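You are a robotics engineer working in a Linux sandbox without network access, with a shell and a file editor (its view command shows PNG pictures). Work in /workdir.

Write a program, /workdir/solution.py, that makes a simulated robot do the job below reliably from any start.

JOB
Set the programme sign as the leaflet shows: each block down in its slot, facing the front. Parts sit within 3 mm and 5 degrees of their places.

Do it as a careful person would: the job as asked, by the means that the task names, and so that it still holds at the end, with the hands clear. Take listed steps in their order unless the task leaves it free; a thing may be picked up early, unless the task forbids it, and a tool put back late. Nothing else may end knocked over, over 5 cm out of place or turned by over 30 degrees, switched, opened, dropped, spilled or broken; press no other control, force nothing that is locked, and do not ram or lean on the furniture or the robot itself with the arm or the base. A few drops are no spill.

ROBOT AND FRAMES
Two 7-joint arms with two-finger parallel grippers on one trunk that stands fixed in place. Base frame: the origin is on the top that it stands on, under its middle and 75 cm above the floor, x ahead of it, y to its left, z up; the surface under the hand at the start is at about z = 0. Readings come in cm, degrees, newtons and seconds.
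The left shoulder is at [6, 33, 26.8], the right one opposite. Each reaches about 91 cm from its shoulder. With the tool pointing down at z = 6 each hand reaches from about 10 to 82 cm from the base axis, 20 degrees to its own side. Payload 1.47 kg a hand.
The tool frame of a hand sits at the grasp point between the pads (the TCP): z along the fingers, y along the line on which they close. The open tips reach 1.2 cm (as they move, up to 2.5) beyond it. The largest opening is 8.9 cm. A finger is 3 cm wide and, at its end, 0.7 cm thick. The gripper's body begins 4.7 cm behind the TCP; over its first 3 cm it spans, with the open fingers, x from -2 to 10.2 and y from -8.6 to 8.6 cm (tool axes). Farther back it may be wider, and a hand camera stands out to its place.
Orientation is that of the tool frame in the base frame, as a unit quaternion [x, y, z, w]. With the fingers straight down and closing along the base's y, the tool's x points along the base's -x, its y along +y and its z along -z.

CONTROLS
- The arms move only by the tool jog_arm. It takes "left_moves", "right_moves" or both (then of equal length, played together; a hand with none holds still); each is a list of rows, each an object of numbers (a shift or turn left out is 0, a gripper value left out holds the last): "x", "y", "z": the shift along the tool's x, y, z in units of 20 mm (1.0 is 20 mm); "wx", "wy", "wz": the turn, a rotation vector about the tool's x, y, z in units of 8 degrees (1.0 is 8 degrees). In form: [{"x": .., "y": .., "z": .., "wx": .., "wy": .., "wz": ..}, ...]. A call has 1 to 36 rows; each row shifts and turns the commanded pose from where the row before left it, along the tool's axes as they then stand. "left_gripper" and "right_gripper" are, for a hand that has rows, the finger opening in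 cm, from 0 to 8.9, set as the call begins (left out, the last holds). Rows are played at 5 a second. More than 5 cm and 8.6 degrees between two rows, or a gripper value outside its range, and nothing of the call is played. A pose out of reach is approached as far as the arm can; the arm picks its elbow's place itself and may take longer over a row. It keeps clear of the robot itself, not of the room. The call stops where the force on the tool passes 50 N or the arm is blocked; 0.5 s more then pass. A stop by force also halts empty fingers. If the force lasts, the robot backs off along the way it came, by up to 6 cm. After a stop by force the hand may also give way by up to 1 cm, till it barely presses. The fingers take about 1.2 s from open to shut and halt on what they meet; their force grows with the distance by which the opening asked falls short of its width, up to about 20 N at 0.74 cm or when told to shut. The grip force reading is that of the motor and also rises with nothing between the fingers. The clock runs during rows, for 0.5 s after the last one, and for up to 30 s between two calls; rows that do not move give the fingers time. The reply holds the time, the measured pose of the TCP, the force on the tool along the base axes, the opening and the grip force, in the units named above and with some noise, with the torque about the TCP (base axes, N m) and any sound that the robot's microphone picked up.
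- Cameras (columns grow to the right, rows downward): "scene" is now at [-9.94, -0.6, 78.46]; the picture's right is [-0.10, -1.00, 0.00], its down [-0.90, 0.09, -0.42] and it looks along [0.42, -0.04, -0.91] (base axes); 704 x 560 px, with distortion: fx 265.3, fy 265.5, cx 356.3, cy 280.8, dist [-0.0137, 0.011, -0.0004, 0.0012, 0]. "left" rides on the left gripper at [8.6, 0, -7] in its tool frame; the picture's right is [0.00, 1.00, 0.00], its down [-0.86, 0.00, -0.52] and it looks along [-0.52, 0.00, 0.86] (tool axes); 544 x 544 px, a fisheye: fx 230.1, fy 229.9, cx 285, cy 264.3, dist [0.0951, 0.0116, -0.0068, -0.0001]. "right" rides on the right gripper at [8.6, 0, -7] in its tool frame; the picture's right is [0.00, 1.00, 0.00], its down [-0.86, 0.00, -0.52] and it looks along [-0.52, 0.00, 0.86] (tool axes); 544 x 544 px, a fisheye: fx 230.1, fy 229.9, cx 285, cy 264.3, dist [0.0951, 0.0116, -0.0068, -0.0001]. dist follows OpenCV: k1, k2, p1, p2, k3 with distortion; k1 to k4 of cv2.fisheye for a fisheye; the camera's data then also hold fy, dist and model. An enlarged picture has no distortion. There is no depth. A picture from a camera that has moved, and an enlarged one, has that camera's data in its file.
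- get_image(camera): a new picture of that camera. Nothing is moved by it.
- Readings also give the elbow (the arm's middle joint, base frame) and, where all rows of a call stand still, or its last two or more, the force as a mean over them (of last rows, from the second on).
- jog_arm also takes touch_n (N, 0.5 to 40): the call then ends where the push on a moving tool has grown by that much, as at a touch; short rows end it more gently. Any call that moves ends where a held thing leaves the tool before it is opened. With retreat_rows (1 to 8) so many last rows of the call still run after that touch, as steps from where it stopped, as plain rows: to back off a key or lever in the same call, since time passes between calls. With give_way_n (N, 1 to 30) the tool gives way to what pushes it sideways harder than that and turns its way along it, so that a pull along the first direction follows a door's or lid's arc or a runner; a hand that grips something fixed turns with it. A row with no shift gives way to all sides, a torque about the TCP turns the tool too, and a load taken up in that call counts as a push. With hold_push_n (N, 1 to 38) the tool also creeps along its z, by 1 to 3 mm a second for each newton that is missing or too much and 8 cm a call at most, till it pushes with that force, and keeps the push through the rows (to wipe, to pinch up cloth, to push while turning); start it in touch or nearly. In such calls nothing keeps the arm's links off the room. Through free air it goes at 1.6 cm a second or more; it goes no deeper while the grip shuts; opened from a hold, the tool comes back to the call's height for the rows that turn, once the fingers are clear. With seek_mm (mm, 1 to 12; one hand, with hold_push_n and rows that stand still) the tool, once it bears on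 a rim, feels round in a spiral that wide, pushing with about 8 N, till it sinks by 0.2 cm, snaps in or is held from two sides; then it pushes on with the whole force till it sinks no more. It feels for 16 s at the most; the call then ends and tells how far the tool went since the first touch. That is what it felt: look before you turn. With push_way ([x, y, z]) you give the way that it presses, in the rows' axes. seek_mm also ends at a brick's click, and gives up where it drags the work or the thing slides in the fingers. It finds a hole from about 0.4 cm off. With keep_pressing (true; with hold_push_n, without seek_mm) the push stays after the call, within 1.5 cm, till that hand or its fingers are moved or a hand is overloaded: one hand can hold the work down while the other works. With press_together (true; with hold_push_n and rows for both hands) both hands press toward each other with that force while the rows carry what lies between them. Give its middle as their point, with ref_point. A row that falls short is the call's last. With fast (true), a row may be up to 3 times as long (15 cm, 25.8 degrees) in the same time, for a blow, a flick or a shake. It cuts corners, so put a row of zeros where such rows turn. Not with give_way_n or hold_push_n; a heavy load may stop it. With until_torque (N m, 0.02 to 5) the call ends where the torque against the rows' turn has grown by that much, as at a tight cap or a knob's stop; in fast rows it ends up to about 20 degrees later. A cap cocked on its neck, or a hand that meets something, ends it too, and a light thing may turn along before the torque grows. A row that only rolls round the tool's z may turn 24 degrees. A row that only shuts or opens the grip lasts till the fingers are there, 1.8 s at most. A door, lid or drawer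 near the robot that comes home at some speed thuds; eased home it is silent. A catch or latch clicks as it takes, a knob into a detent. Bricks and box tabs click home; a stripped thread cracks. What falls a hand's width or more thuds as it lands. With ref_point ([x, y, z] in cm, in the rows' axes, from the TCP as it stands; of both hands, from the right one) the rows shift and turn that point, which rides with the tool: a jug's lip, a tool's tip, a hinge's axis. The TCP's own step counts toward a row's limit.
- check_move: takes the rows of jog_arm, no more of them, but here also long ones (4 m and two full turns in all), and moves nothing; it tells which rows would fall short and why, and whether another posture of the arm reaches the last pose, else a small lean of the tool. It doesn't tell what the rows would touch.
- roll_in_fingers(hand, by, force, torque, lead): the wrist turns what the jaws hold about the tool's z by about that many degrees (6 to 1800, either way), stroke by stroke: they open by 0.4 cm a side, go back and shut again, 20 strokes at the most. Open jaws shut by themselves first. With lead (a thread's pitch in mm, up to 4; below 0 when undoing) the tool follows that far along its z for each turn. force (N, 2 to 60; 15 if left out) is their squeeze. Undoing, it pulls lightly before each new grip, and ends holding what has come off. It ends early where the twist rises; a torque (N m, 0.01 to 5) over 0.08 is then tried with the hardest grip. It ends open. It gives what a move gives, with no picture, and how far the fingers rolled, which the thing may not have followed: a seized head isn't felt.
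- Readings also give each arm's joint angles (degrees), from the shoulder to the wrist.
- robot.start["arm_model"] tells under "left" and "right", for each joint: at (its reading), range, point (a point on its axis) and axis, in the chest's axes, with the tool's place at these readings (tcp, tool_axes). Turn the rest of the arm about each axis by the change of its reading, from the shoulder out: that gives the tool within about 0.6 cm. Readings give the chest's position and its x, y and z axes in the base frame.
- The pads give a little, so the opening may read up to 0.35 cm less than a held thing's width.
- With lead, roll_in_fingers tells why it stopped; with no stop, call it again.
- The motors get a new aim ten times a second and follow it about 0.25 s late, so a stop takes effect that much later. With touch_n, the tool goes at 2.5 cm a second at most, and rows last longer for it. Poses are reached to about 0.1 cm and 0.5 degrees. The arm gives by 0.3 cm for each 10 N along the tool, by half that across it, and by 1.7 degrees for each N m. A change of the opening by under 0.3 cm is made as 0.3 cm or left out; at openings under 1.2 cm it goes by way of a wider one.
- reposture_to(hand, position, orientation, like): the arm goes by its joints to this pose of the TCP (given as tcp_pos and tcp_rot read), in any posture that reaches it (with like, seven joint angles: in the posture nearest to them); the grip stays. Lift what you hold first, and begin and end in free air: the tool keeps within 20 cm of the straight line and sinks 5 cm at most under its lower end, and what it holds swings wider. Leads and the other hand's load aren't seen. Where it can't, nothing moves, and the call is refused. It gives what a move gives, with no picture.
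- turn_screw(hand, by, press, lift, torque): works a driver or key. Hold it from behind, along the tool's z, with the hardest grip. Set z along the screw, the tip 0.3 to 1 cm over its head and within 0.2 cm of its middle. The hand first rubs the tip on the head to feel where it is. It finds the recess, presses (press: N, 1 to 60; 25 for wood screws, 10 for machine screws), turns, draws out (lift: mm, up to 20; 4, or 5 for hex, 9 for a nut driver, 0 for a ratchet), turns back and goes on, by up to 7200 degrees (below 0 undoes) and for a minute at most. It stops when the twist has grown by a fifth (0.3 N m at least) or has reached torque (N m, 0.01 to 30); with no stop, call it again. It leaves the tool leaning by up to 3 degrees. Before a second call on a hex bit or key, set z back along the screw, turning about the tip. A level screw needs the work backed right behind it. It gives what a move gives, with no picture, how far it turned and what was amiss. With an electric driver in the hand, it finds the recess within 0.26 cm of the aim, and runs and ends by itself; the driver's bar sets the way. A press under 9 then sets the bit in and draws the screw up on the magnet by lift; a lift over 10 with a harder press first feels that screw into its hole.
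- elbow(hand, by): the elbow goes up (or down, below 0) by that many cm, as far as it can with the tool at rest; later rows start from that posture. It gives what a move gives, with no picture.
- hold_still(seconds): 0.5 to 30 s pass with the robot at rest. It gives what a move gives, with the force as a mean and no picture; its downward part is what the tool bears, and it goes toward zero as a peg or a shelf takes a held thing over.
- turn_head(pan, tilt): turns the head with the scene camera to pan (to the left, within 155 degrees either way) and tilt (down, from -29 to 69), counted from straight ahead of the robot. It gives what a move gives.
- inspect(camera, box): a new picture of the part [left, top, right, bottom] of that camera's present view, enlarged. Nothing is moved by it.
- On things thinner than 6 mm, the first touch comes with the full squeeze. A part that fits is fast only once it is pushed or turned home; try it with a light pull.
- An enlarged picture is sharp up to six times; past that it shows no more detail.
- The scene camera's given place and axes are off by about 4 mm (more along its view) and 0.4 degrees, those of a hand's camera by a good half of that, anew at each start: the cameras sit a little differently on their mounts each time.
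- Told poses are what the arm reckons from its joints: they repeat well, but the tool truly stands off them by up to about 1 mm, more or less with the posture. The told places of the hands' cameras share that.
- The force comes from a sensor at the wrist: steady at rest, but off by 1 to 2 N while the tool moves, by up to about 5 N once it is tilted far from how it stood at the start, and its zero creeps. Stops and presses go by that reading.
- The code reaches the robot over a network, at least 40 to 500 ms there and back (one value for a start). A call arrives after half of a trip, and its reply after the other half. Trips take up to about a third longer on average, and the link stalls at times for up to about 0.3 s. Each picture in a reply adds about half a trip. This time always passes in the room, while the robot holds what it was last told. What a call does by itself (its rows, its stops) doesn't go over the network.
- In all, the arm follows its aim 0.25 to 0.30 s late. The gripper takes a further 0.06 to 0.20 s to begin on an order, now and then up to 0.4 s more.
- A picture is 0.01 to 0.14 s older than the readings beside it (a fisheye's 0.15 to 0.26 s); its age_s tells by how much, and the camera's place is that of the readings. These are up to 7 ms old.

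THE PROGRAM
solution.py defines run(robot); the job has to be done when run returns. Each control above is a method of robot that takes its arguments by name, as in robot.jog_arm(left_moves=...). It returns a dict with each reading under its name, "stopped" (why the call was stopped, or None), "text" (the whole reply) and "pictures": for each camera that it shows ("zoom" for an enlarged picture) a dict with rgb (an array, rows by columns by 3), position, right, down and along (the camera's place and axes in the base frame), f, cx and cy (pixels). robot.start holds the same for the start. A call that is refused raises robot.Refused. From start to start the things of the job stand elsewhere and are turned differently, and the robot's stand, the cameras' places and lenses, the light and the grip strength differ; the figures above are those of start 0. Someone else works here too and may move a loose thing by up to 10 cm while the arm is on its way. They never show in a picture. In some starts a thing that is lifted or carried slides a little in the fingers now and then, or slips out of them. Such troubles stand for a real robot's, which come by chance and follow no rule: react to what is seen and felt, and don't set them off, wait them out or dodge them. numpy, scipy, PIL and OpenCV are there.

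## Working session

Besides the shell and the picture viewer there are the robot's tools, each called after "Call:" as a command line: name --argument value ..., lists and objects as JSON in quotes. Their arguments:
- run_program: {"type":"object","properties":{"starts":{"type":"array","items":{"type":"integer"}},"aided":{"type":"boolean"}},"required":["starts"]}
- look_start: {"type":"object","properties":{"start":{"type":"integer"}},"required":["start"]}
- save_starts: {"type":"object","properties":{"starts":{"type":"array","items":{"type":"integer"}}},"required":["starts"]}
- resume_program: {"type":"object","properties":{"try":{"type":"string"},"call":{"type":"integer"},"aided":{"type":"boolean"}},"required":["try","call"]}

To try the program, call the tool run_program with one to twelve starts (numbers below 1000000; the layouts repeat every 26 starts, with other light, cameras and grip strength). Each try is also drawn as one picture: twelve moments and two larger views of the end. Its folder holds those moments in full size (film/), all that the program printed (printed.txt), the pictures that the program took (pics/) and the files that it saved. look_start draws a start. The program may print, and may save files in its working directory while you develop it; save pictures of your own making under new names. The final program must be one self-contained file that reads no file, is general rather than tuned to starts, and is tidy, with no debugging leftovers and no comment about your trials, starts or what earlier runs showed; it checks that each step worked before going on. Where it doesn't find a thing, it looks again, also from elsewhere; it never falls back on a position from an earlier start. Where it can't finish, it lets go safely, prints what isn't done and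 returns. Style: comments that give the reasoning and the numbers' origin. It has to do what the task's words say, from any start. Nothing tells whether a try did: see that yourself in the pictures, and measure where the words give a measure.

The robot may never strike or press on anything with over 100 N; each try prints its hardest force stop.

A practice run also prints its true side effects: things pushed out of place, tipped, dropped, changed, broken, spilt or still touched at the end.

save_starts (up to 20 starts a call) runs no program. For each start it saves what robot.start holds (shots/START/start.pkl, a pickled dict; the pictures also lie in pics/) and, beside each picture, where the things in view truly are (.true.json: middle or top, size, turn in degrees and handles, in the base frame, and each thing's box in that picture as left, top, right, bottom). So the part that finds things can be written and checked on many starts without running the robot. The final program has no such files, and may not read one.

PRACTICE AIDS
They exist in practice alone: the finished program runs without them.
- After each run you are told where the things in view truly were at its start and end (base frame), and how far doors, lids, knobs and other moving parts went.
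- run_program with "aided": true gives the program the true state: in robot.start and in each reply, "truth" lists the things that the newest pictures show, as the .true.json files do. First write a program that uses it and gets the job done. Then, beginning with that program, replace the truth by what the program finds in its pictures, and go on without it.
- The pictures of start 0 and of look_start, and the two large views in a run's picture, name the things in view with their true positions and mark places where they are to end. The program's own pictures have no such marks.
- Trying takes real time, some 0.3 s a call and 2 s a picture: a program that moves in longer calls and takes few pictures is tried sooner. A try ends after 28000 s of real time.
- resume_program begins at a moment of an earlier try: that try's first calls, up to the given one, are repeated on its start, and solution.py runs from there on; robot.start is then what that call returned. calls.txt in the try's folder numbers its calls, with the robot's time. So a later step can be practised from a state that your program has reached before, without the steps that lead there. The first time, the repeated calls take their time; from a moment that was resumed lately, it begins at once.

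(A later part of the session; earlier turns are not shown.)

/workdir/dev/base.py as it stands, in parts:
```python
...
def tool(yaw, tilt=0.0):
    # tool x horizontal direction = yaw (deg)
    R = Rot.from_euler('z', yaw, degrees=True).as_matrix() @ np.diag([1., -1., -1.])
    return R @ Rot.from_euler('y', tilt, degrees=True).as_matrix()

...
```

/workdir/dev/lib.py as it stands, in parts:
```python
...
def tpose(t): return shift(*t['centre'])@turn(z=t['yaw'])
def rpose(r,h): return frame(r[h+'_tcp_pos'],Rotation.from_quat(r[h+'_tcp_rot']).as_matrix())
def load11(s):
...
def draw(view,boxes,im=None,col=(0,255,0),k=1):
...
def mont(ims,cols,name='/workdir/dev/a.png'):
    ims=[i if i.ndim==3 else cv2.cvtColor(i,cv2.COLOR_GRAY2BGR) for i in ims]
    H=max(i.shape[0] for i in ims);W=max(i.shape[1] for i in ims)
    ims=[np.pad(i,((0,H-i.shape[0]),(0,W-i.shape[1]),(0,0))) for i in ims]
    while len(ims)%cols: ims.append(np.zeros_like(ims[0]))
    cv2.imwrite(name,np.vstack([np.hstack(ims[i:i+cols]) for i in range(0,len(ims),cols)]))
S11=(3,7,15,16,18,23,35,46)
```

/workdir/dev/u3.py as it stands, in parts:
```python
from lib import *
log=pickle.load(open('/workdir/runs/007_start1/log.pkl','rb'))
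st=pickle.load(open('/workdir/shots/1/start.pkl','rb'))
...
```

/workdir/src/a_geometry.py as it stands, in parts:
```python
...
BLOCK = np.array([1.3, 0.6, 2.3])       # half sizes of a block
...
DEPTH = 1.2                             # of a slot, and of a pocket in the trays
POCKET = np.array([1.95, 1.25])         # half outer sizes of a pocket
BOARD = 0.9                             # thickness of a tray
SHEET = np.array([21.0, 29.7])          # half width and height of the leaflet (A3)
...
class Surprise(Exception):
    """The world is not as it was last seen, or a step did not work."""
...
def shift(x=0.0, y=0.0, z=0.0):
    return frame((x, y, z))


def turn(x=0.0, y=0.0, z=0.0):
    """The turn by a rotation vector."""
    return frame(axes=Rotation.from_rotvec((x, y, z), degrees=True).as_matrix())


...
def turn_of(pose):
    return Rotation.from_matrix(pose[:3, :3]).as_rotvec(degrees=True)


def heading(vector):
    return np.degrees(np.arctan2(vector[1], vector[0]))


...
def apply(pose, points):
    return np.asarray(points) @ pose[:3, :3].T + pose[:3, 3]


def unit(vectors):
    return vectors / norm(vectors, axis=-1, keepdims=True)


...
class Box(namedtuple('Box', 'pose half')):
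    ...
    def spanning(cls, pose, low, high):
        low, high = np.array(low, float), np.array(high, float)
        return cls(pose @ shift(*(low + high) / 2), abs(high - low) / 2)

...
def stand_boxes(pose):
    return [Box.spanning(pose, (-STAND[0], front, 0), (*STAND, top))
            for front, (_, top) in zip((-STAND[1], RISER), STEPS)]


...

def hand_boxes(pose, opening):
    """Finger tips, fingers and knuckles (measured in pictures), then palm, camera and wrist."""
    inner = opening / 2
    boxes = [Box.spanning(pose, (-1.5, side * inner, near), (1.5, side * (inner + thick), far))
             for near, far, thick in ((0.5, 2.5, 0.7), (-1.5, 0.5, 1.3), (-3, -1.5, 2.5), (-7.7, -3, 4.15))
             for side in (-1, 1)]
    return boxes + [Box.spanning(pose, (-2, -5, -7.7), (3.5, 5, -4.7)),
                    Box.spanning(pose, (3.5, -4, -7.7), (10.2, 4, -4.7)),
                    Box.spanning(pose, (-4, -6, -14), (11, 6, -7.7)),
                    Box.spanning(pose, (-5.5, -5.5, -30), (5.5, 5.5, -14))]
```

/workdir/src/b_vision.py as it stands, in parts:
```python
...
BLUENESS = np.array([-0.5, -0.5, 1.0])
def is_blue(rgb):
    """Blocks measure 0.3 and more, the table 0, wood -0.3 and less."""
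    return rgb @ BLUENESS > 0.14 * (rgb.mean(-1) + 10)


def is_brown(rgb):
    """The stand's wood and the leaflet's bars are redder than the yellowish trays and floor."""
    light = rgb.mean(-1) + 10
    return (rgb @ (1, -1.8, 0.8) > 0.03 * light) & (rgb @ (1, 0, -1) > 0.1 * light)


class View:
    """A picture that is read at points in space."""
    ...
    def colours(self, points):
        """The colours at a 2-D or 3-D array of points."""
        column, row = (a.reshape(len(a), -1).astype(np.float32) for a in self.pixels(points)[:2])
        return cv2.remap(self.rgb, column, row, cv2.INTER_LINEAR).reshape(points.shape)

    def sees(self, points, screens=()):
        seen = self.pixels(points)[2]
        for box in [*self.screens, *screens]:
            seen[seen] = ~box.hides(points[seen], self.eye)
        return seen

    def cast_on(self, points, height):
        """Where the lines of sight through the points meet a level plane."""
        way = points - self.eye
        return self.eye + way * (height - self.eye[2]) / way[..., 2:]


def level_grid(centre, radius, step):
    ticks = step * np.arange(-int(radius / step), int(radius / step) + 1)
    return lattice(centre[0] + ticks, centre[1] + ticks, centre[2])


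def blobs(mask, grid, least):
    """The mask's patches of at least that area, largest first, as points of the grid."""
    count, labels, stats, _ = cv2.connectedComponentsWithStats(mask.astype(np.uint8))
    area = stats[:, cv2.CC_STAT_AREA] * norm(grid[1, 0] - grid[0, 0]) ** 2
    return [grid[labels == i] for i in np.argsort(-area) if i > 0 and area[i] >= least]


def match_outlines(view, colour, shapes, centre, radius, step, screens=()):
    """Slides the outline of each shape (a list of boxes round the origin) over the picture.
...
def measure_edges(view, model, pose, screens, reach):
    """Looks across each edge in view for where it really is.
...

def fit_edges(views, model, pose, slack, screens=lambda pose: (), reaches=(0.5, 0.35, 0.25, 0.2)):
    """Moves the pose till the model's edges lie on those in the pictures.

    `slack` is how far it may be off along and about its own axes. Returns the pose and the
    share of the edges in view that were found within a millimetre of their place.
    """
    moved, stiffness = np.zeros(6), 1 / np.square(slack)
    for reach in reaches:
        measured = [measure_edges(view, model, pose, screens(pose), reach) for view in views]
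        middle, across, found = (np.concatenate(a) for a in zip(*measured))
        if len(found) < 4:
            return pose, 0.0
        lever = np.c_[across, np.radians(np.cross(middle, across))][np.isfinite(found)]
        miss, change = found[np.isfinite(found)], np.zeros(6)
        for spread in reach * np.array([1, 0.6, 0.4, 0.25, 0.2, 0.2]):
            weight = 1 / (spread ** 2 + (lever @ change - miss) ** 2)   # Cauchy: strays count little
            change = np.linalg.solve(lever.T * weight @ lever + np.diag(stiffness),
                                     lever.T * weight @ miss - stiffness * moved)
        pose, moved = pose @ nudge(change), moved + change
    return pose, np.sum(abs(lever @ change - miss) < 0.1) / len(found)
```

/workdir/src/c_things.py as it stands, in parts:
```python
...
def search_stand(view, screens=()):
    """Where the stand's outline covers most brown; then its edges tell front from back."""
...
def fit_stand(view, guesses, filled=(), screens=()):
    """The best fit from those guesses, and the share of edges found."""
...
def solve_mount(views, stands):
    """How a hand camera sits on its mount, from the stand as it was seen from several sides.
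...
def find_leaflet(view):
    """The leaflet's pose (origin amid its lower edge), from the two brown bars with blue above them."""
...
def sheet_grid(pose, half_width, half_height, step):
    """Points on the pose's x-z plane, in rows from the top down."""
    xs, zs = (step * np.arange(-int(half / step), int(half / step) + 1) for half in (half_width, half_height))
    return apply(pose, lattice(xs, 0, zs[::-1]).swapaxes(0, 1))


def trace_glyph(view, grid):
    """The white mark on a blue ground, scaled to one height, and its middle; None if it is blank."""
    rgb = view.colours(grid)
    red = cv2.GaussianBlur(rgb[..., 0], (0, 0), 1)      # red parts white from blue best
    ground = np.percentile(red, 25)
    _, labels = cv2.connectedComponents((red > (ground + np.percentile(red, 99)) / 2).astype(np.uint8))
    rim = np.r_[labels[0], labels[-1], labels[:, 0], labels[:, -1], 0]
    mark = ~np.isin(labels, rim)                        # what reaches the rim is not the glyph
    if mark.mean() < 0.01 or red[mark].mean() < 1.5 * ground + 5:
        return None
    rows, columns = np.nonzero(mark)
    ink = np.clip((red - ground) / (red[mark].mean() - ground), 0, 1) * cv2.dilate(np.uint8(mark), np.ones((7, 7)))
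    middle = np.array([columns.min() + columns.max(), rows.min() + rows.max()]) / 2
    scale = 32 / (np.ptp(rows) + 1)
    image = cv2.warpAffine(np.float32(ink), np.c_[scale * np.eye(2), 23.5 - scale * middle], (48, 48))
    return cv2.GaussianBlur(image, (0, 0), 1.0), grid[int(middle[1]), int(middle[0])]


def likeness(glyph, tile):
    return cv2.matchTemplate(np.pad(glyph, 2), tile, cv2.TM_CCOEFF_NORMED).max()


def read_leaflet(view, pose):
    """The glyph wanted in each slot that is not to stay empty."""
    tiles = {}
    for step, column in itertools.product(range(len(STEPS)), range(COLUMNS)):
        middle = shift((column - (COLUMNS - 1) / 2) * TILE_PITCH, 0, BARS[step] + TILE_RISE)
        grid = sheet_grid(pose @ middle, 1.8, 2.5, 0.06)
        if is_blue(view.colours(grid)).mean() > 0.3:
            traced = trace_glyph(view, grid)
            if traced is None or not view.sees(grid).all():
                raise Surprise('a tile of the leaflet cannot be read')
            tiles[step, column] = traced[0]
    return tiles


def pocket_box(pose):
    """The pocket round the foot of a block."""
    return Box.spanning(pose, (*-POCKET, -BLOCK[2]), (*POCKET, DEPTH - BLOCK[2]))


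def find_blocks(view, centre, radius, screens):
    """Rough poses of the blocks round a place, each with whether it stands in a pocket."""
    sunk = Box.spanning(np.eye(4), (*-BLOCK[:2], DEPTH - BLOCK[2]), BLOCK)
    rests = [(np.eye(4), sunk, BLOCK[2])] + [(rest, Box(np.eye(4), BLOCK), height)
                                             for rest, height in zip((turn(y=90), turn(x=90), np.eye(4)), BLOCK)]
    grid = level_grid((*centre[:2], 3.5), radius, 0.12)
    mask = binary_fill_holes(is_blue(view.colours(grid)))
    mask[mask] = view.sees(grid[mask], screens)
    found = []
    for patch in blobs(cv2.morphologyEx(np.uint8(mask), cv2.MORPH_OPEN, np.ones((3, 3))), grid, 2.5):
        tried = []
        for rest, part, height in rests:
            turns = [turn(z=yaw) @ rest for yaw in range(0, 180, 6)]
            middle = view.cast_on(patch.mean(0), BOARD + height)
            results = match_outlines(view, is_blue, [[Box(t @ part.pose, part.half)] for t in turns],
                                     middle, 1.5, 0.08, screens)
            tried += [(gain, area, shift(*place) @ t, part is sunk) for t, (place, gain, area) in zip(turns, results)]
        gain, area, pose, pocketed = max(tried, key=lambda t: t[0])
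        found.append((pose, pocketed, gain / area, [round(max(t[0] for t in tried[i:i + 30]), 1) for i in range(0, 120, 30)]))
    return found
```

```bash
cd /workdir; python3 - <<'E'
s=open('src/a_geometry.py').read()
s=s[:s.index('def hand_boxes(')]
s+='''def pocket_box(pose):
    """The pocket round the foot of a block."""
    return Box.spanning(pose, (*-POCKET, -BLOCK[2]), (*POCKET, DEPTH - BLOCK[2]))


def hand_parts(narrow, wide):
    """Low and high corners, in the tool's frame, of the hand's half on the side of +y.

    First tip, finger, knuckle and lever as they sweep between the two openings (measured in
    pictures), then palm, camera and wrist.
    """
    finger = [((-1.5, narrow / 2, near), (1.5, wide / 2 + thick, far))
              for near, far, thick in ((0.5, 2.5, 0.7), (-1.5, 0.5, 1.3), (-3, -1.5, 2.5), (-7.7, -3, 4.15))]
    return np.array(finger + [((-2, 0, -7.7), (3.5, 5, -4.7)), ((3.5, 0, -7.7), (10.2, 4, -4.7)),
                              ((-4, 0, -14), (11, 6, -7.7)), ((-5.5, 0, -30), (5.5, 5.5, -14))])


def hand_screens(tool, opening):
    """The parts of a hand that its own camera sees."""
    return [Box.spanning(tool, low * (1, side, 1), high * (1, side, 1))
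            for low, high in hand_parts(opening, opening)[:5] for side in (-1, 1)]


def hand_is_clear(tool, cloud, narrow, wide, margin=0.1):
    """Whether the hand misses the points and the table; its body keeps 0.5 cm more from both."""
    parts = hand_parts(narrow, wide)
    margins = np.r_[[margin] * 3, [margin + 0.5] * 5][:, None]
    low, high = parts[:, 0] - margins, parts[:, 1] + margins
    low[:4, 1] += 0.5 * (np.arange(4) == 3)
    middle, half = (low + high) / 2, (high - low) / 2
    rise = tool[2, :3] * (1, -np.sign(tool[2, 1]), 1)
    if (tool[2, 3] + middle @ rise - half @ abs(rise)).min() < 0:
        return False
    local = apply(inv(tool), cloud)
    local[:, 1] = abs(local[:, 1])
    local = local[((local > low.min(0)) & (local < high.max(0))).all(1)]
    return not (abs(local[:, None] - middle) < half).all(2).any()

'''
s=s.replace("    low[:4, 1] += 0.5 * (np.arange(4) == 3)\n","")
open('src/a_geometry.py','w').write(s)

s=open('src/b_vision.py').read()
s=s.replace('''def is_brown(rgb):''','''def is_wood(rgb):
    return rgb @ BLUENESS < -0.14 * (rgb.mean(-1) + 10)


def is_block(rgb):
    """Seen aslant a block mirrors the tray and loses its blue, but it stays darker than all round it."""
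    red = rgb[..., 0]
    return is_blue(rgb) | (~is_wood(rgb) & (red < 0.42 * np.median(red)))


def is_brown(rgb):''')
open('src/b_vision.py','w').write(s)

s=open('src/c_things.py').read()
s=s[:s.index('def pocket_box(')]
s+='''class Block:
    """A block outside the stand. Its front and top are known only once a glyph has been read."""

    def __init__(self, pose, pocketed, quality):
        self.pose, self.pocketed, self.quality = pose, pocketed, quality
        self.slots = set()      # those whose tile it matches
        self.marked = False     # a glyph was seen on it, wanted or not
        self.examined = False   # a hand camera has been round it

    def screens(self, pose):
        return [pocket_box(pose)] if self.pocketed else []

    def upright(self):
        return self.pose[2, 2] > 0.98

    def read(self, views, tiles):
        """Compares the faces in view with the tiles, and turns the pose to face as the glyph does."""
        best = MATCH
        flips = [self.pose @ flip for flip in (np.eye(4), turn(z=180), turn(x=180), turn(y=180))]
        for view, pose in itertools.product(views, flips[:2] if self.pocketed else flips):
            grid = sheet_grid(pose @ shift(0, -BLOCK[1], 0.55), 1.25, 1.65, 0.04)   # glyphs sit high
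            if unit(view.eye - pose[:3, 3]) @ pose[:3, 1] > -0.2 or view.sees(grid).mean() < 0.9:
                continue
            glyph = trace_glyph(view, grid)
            if glyph is not None:
                self.marked = True
                scores = {slot: likeness(glyph, tile) for slot, tile in tiles.items()}
                if max(scores.values()) > best:
                    best = max(scores.values())
                    self.pose, self.slots = pose, {slot for slot in scores if scores[slot] > best - 0.025}


def blue_patches(view, centre, radius, screens):
    """Patches of blue on a level plane, each at least half as large as a block's top."""
    grid = level_grid(centre, radius, 0.15)
    mask = binary_fill_holes(is_blue(view.colours(grid)))
    mask[mask] = view.sees(view.cast_on(grid[mask], 0), screens)
    return blobs(cv2.morphologyEx(np.uint8(mask), cv2.MORPH_OPEN, np.ones((3, 3))), grid, 1.5)


def best_block(views, guesses, slack, screens):
    """Fits the edges from each guess (a pose, and whether it is in a pocket) and keeps the best."""
    blocks = []
    for pose, pocketed in guesses:
        block = Block(pose, pocketed, 0.0)
        block.pose, block.quality = fit_edges(views, block_edges, pose, slack,
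                                              lambda pose: [*screens, *block.screens(pose)])
        blocks.append(block)
    return max(blocks, key=lambda block: block.quality)


def block_from_one_view(view, point, screens):
    """The block that shows at that point, taken to rest flat on one of its faces."""
    ring = level_grid(view.cast_on(point, 2), 2.5, 0.25)
    around = view.colours(ring)
    on_tray = (is_wood(around) & ~is_brown(around))[~is_block(around)].mean() > 0.6
    ground = BOARD if on_tray else 0.0
    whole, above_rim = Box(np.eye(4), BLOCK), Box.spanning(np.eye(4), (*-BLOCK[:2], DEPTH - BLOCK[2]), BLOCK)
    rests = [(rest, whole, height) for rest, height in zip((turn(y=90), turn(x=90), np.eye(4)), BLOCK)]
    guesses = []
    for rest, part, height in [(np.eye(4), above_rim, BLOCK[2])] * on_tray + rests:
        turns = [turn(z=yaw) @ rest for yaw in range(0, 180, 10)]
        results = match_outlines(view, is_block, [[Box(t @ part.pose, part.half)] for t in turns],
                                 view.cast_on(point, ground + height), 1.5, 0.08, screens)
        guesses += [(gain, shift(*place) @ t, part is above_rim) for t, (place, gain, _) in zip(turns, results)]
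    guesses.sort(key=lambda guess: -guess[0])
    block = best_block([view], [guess[1:] for guess in guesses[:5]], (0.5, 0.5, 0.5, 8, 8, 8), screens)
    return block


def crossing(eyes, points):
    """The point nearest to all the lines of sight."""
    squashes = [np.eye(3) - np.outer(way, way) for way in unit(np.subtract(points, eyes))]
    return np.linalg.lstsq(sum(squashes), sum(s @ eye for s, eye in zip(squashes, eyes)), rcond=None)[0]

'''
s=s.replace('''    """The white mark on a blue ground, scaled to one height, and its middle; None if it is blank."""''','''    """The white mark on a blue ground, scaled to one height; None if there is none."""''')
s=s.replace("return cv2.GaussianBlur(image, (0, 0), 1.0), grid[int(middle[1]), int(middle[0])]","return cv2.GaussianBlur(image, (0, 0), 1.0)")
s=s.replace('''            traced = trace_glyph(view, grid)
            if traced is None or not view.sees(grid).all():
                raise Surprise('a tile of the leaflet cannot be read')
            tiles[step, column] = traced[0]
''','''            tiles[step, column] = trace_glyph(view, grid)
            if tiles[step, column] is None or not view.sees(grid).all():
                raise Surprise('a tile of the leaflet cannot be read')
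''')
s=s.replace("def likeness(glyph, tile):","MATCH = 0.95    # a glyph correlates with its tile by 0.97 or more, look-alikes (5 and S) by 0.91\n\n\ndef likeness(glyph, tile):")
open('src/c_things.py','w').write(s)

# slack is given along the base's axes
s=open('src/b_vision.py').read()
s=s.replace('''    `slack` is how far it may be off along and about its own axes. Returns the pose and the
    share of the edges in view that were found within a millimetre of their place.
    """
    moved, stiffness = np.zeros(6), 1 / np.square(slack)
''','''    `slack` is how far it may be off along and about `axes`. Returns the pose and the share of
    the edges in view that were found within a millimetre of their place.
    """
    own = np.kron(np.eye(2), axes[:3, :3].T @ pose[:3, :3])
    moved, stiffness = np.zeros(6), own.T / np.square(slack) @ own
''').replace("screens=lambda pose: (), reaches=(0.5, 0.35, 0.25, 0.2)):","screens, reaches=(0.4, 0.3, 0.2, 0.2), axes=np.eye(4)):")
s=s.replace("lever + np.diag(stiffness),","lever + stiffness,").replace("stiffness * moved","stiffness @ moved")
open('src/b_vision.py','w').write(s)
s=open('src/c_things.py').read()
s=s.replace('''    block = best_block([view], [guess[1:] for guess in guesses[:5]], (0.5, 0.5, 0.5, 8, 8, 8), screens)
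    return block
''','''    return best_block([view], [guess[1:] for guess in guesses[:5]], RESTING, screens)
''').replace("class Block:","RESTING = (0.5, 0.5, 0.02, 0.3, 0.3, 8)     # slack of a block whose height and lean are known\n\n\nclass Block:")
open('src/c_things.py','w').write(s)
E
sed -i 's/hand_boxes(rpose(r0,cam),r0\[cam+._grip_width.\])\[:9\]/hand_screens(rpose(r0,cam),r0[cam+"_grip_width"])/' dev/lib.py
cat >> dev/lib.py <<'E'
NAMES={(0,c):ch for c,ch in enumerate('TEA  11:00') if ch!=' '}; NAMES.update({(1,c):ch for c,ch in enumerate('TALKS 9:30') if ch!=' '})
def nm(b): return ''.join(sorted({NAMES[s] for s in b.slots})) or ('?' if b.marked else '_')
E
cat > dev/u4.py <<'E'
from lib import *
ims=[]
for s in S11:
    V,T=load11(s); L=find_leaflet(V[4]); tiles=read_leaflet(V[4],L); assert set(tiles)==set(NAMES)
    sheet=Box.spanning(L,(-SHEET[0],0,0),(SHEET[0],.5,SHEET[1]))
    TP=np.array([t['centre'] for t in T[1:]]); out=[]; t0=time.time()
    for v,sg in ((V[1],1),(V[2],-1)):
        im=draw(v,[])
        for patch in blue_patches(v,(28,sg*30,3.5),25,[sheet]):
            b=block_from_one_view(v,patch.mean(0),[sheet]); b.read([v],tiles); p=b.pose
            draw(v,[Box(p,BLOCK)],im,(0,255,0) if b.pocketed else (0,0,255))
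            k=norm(TP-p[:3,3],axis=1).argmin(); dy=(heading(p[:3,0])-T[k+1]['yaw']+90)%180-90 if norm(TP[k]-p[:3,3])<2 else 0
            out.append(nm(b)+('[q%.2f dy%.0f %s]'%(b.quality,dy,'' if b.pocketed else 'free z%.1f'%p[2,3]) if b.quality<.8 or abs(dy)>3 or not b.pocketed else ''))
        ims.append(im[30:530,50:690])
    print(s,'%.1fs'%(time.time()-t0),' '.join(out))
mont([ims[i] for i in (1,2,7,9,11,15)],3)
E
cd dev; python3 u4.py
```

```text
Traceback (most recent call last):
  File "/workdir/dev/u4.py", line 10, in <module>
    b=block_from_one_view(v,patch.mean(0),[sheet]); b.read([v],tiles); p=b.pose
  File "solution", line 564, in block_from_one_view
TypeError: can't multiply sequence by non-int of type 'numpy.bool'
```

View /workdir/dev/a.png

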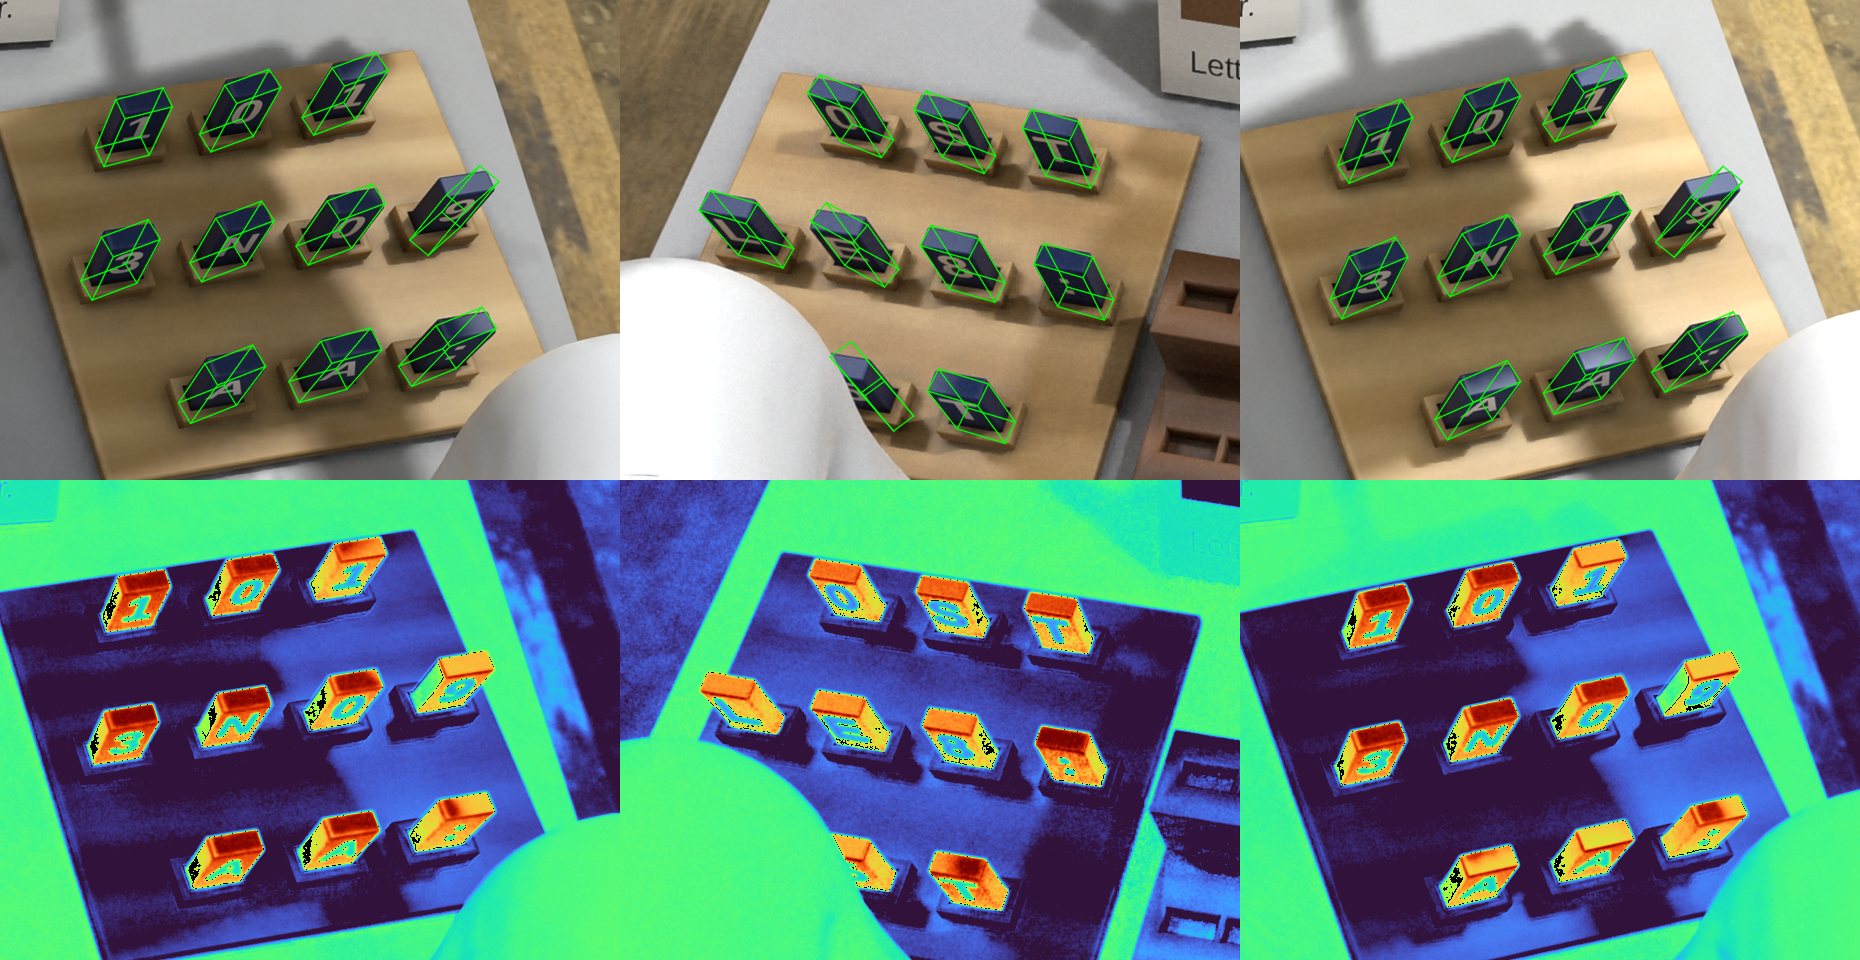

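```bash
cd /workdir; python3 - <<'E'
s=open('src/c_things.py').read()
s=s.replace('''    guesses = []
    for rest, part, height in [(np.eye(4), above_rim, BLOCK[2])] * on_tray + rests:''','''    if on_tray:
        rests.append((np.eye(4), above_rim, BLOCK[2]))
    guesses = []
    for rest, part, height in rests:''')
open('src/c_things.py','w').write(s)
E
cd dev; python3 u4.py
```

```text
3 1.7s 0 L S T K E ? : ? T 1 1 0[q0.85 dy-1 free z2.3] 3 9 A 0 ? A
7 1.7s 0 : ? L T[q0.79 dy0 free z2.3] S[q0.79 dy0 free z2.3] T E _[q0.59 dy0 free z2.3] 1 0 9 1 3 0 : A A ?
15 1.8s 0 S[q0.79 dy2 free z2.3] L T E K : ? ? T 1 0 : 1 0 3 9 ? A A
16 1.7s 0 _[q0.59 dy-16 free z2.3] T L E K : ? ? T 1 1[q1.00 dy-1 free z3.2] 0 0 9[q0.70 dy3 ] : ? 3 A[q0.78 dy3 ] A
18 1.7s 0 S[q0.79 dy2 free z2.3] L T E : K ? ? T 0[q0.74 dy-1 free z2.3] 1[q0.79 dy-2 free z2.3] 1 0 9 ? : A A _
23 1.7s 0 L S T[q0.79 dy2 free z2.3] K E : ? ? T 0 1 0 3 ? :[q0.96 dy3 ] 1 A A 9[q0.79 dy1 free z2.3]
35 1.7s 0 T S L E : K ? ? T 1 0[q0.77 dy-2 free z2.3] 1[q0.79 dy-2 free z2.3] 0 9 ? 3 : A A
46 1.7s 0 L S T E K ? : ? T 1[q0.81 dy4 ] 1 0 3 : ? 0 A A 9[q0.85 dy-2 free z2.3]
```

```bash
cd /workdir; python3 - <<'E'
s=open('src/c_things.py').read()
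s=s.replace('''    ring = level_grid(view.cast_on(point, 2), 2.5, 0.25)
    around = view.colours(ring)
    on_tray = (is_wood(around) & ~is_brown(around))[~is_block(around)].mean() > 0.6
''','''    foot = view.cast_on(point, 3.5) * (1, 1, 0)
    before = view.colours(level_grid(foot + 1.5 * unit((view.eye - foot) * (1, 1, 0)) + UP, 1.5, 0.25))
    on_tray = is_wood(before).sum() > 0.7 * (~is_block(before)).sum()
''')
open('src/c_things.py','w').write(s)
E
cd dev; python3 u4.py; cat > u6.py <<'E'
from lib import *
ims=[]
for s in S11:
    V,T=load11(s); TP=np.array([t['centre'] for t in T[1:]])
    for h in ('left','right'):
        vs=[v for v in V if v.cam==h and not v.zoom and v.r[h+'_tcp_pos'][2]>15]
        c,p,m=solve_mount(vs,[fit_stand(v,search_stand(v))[0] for v in vs]); out=[]
        for v in V:
            if v.cam==h and v.zoom:
                v=View(v.lens,v.cast,c,v.screens) if not setattr(sys,'r',v.r) else 0
                k=norm(TP[:,:2]-sys.r[h+'_tcp_pos'][:2],axis=1).argmin(); t=tpose(T[k+1]); tool=rpose(sys.r,h)
                g=t@shift(.15,-.1)@turn(z=2)
                b=best_block([v],[(g,True)],RESTING,[]); b2=best_block([v],[(b.pose,True)],(.5,.5,.5,.3,.3,8),[])
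                e=tool[:3,:3].T@(b.pose[:3,3]-t[:3,3])
                out.append('%s %4.1f q%.2f z%5.2f'%(e[:2],turn_of(inv(t)@b.pose)[2],b.quality,b2.pose[2,3]-3.2))
                ims.append(draw(v,[Box(b.pose,BLOCK)])[100:440,190:350])
        print(s,h,' | '.join(out))
mont(ims[:30],10)
E
python3 u6.py
```

```text
3 1.6s 0 L S T K E ? : ? T 1 1 0 3 9 A 0 ? A
7 1.7s 0 : ? L T S T E _[q0.59 dy0 ] 1 0 9 1 3 0 : A A ?
15 1.7s 0 _[q0.78 dy-14 ] L T E K : ? ? T 1 0 : 1 0 3 9 ? A A
16 1.7s 0 S T L E K : ? ? T 1 1[q1.00 dy-1 free z3.2] 0 0 9[q0.70 dy3 ] : ? 3 A[q0.78 dy3 ] A
18 1.7s 0 S L T E : K ? ? T 0 1 1 0 9 ? : A A _[q1.00 dy-1 free z2.3]
23 1.7s 0 L S T K E : ? ? T 0 1 0 3 ? :[q0.96 dy3 ] 1 A A 9
35 1.7s 0 T S L E : K ? ? T 1 0 1 0 9 ? 3 : A A
46 1.7s 0 L S T E K ? : ? T 1[q0.81 dy4 ] 1 0 3 : ? 0 A A 9
3 left [-0.17  0.12] -0.1 q1.00 z 0.07 | [-0.04  0.03] -0.5 q1.00 z-0.00
3 right [-0.16  0.07]  1.0 q1.00 z-0.10 | [-0.1   0.03] -0.7 q1.00 z-0.29
7 left [-0.14  0.04] -0.2 q1.00 z-0.09 | [-0.07 -0.01] -0.6 q1.00 z-0.09
7 right [-0.16 -0.02]  0.8 q0.95 z-0.12 | [-0.05  0.07] -0.1 q1.00 z-0.08
15 left [-0.09  0.05]  0.2 q1.00 z 0.07 | [-0.16  0.04]  0.9 q1.00 z-0.06
15 right [-0.11  0.05] -0.0 q1.00 z 0.01 | [-0.13 -0.02] -0.4 q1.00 z 0.04
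16 left [-0.08  0.11] -0.6 q1.00 z-0.03 | [-0.16 -0.04] -0.5 q1.00 z-0.04
16 right [-0.1   0.09]  0.3 q1.00 z 0.02 | [-0.25  0.01] -0.4 q0.95 z-0.22
18 left [-0.13 -0.07]  0.5 q1.00 z-0.11 | [-0.1   0.14]  1.0 q0.95 z-0.07
18 right [-0.27  0.1 ] -0.3 q1.00 z-0.19 | [-0.21  0.09]  0.2 q1.00 z 0.04
23 left [-0.12  0.06]  0.2 q1.00 z 0.09 | [-0.12 -0.01] -0.1 q1.00 z-0.02
23 right [-0.16  0.06]  1.2 q1.00 z-0.07 | [-0.11  0.05] -0.3 q0.95 z-0.15
35 left [-0.04  0.07] -0.0 q1.00 z-0.01 | [-0.19 -0.03]  0.2 q1.00 z 0.06
35 right [-0.05  0.06]  0.2 q1.00 z-0.04 | [-0.19  0.03]  0.1 q1.00 z 0.13
46 left [-0.06 -0.03]  0.2 q1.00 z 0.08 | [-0.16  0.08]  0.6 q1.00 z 0.04
46 right [-0.07 -0.  ]  0.2 q1.00 z 0.00 | [-0.18  0.04] -0.3 q1.00 z-0.03
```

View /workdir/dev/a.png

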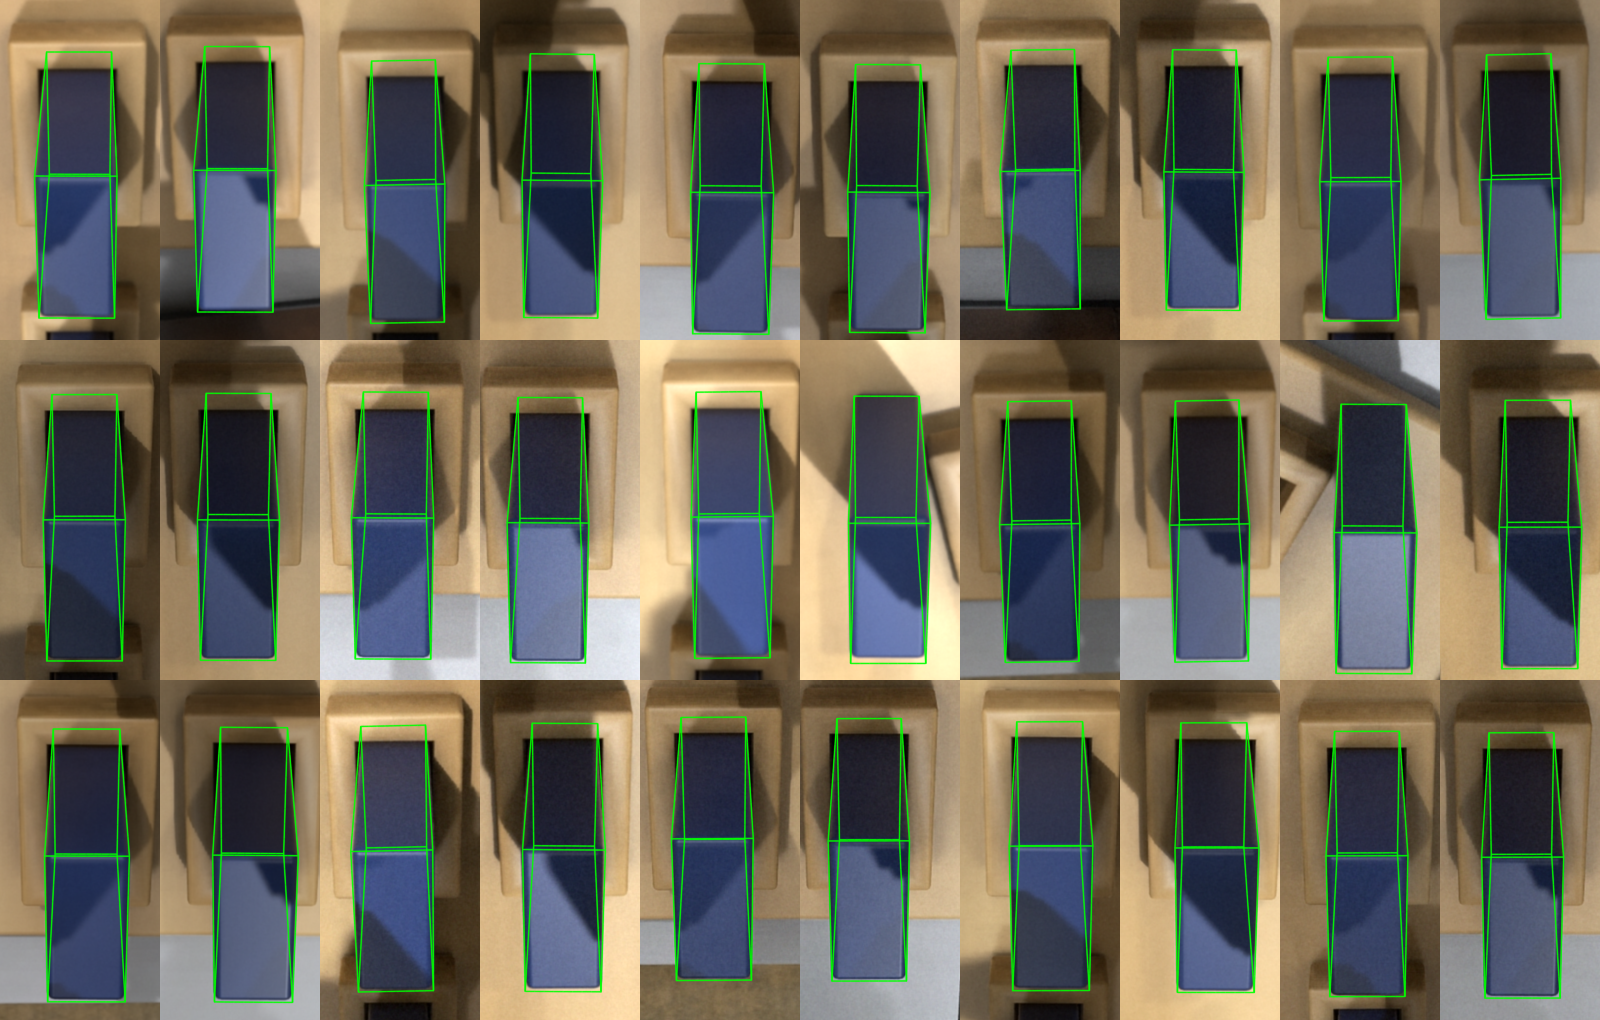

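```bash
cd /workdir/dev; cat > u7.py <<'E'
from lib import *
rows=[];nv=0
for s in S11:
    V,T=load11(s)
    for v in V:
        if (v.cam!='scene' and not v.zoom and v.r[v.cam+'_tcp_pos'][2]>15):
            p,q=fit_stand(v,search_stand(v))
            m,a,f=measure_edges(v,stand_edges,p,stand_boxes(p),.25); ok=abs(f)<.2
            rows.append((m[ok],a[ok],f[ok]))
# classes
def cls(m):
    st=int(m[2]>5); y=STEPS[st][0]
    if abs(abs(m[0])-16)<.01: return 'end%d'%st,np.array([np.sign(m[0]),0,0])
    if abs(abs(m[1]-y)-SLOT[1])<.01: return 'long%d%s'%(st,'+' if m[1]>y else '-'),np.array([0,np.sign(m[1]-y),0])
    if abs(m[1]-y)<.01:
        x=(np.round(m[0]/PITCH+4.5)-4.5)*PITCH; return 'short%d'%st,np.array([np.sign(m[0]-x),0,0])
    return 'side%d%+.0f'%(st,m[1]),np.array([0,1,0])
names=sorted({cls(x)[0] for m,a,f in rows for x in m}); J=[];y=[];D={n:[] for n in names}
for k,(m,a,f) in enumerate(rows):
    for mm,aa,ff in zip(m,a,f):
        n,o=cls(mm); r=np.zeros(2*len(names)+6*len(rows)); i=names.index(n)
        r[2*i]=aa@o; r[2*i+1]=aa[2]; j=2*len(names)+6*k; r[j:j+6]=np.r_[aa,np.radians(np.cross(mm,aa))]; J.append(r); y.append(ff); D[n].append((aa@o,aa[2],ff))
J=np.array(J);y=np.array(y);w=np.ones(len(y)); pr=np.r_[np.ones(2*len(names))*1.,np.ones(6*len(rows))*1e-3]
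for it in range(8):
    x=np.linalg.solve(J.T*w@J+np.diag(pr),J.T*w@y); w=1/(1+((J@x-y)/.03)**2)
for i,n in enumerate(names): print(n,len(D[n]),'out %.3f z %.3f'%(x[2*i],x[2*i+1]))
print(np.median(abs(J@x-y)),np.median(abs(y)), x[2*len(names):].reshape(-1,6).mean(0))
log=pickle.load(open('/workdir/runs/007_start1/log.pkl','rb'))
Z=[r['pictures']['zoom']['rgb'] for t,r in log if t=='zoom']
mont([cv2.resize(np.uint8(np.clip(Z[i][120:420,120:420,::-1]*2.2,0,255)),None,fx=2,fy=2,interpolation=cv2.INTER_CUBIC) for i in (3,4,5)],3)
E
python3 u7.py
```

```text
end0 284 out 0.039 z -0.017
end1 189 out 0.013 z 0.032
long0+ 563 out -0.011 z -0.009
long0- 538 out 0.009 z -0.041
long1+ 529 out -0.002 z -0.015
long1- 507 out -0.015 z -0.002
short0 1080 out -0.015 z -0.030
short1 1010 out -0.015 z -0.012
side0-6 581 out -0.007 z -0.001
side1+1 553 out -0.012 z 0.081
side1+6 523 out 0.026 z 0.014
0.01436322233888593 0.017538413322019816 [-0.    0.   -0.02  0.03  0.    0.  ]
```

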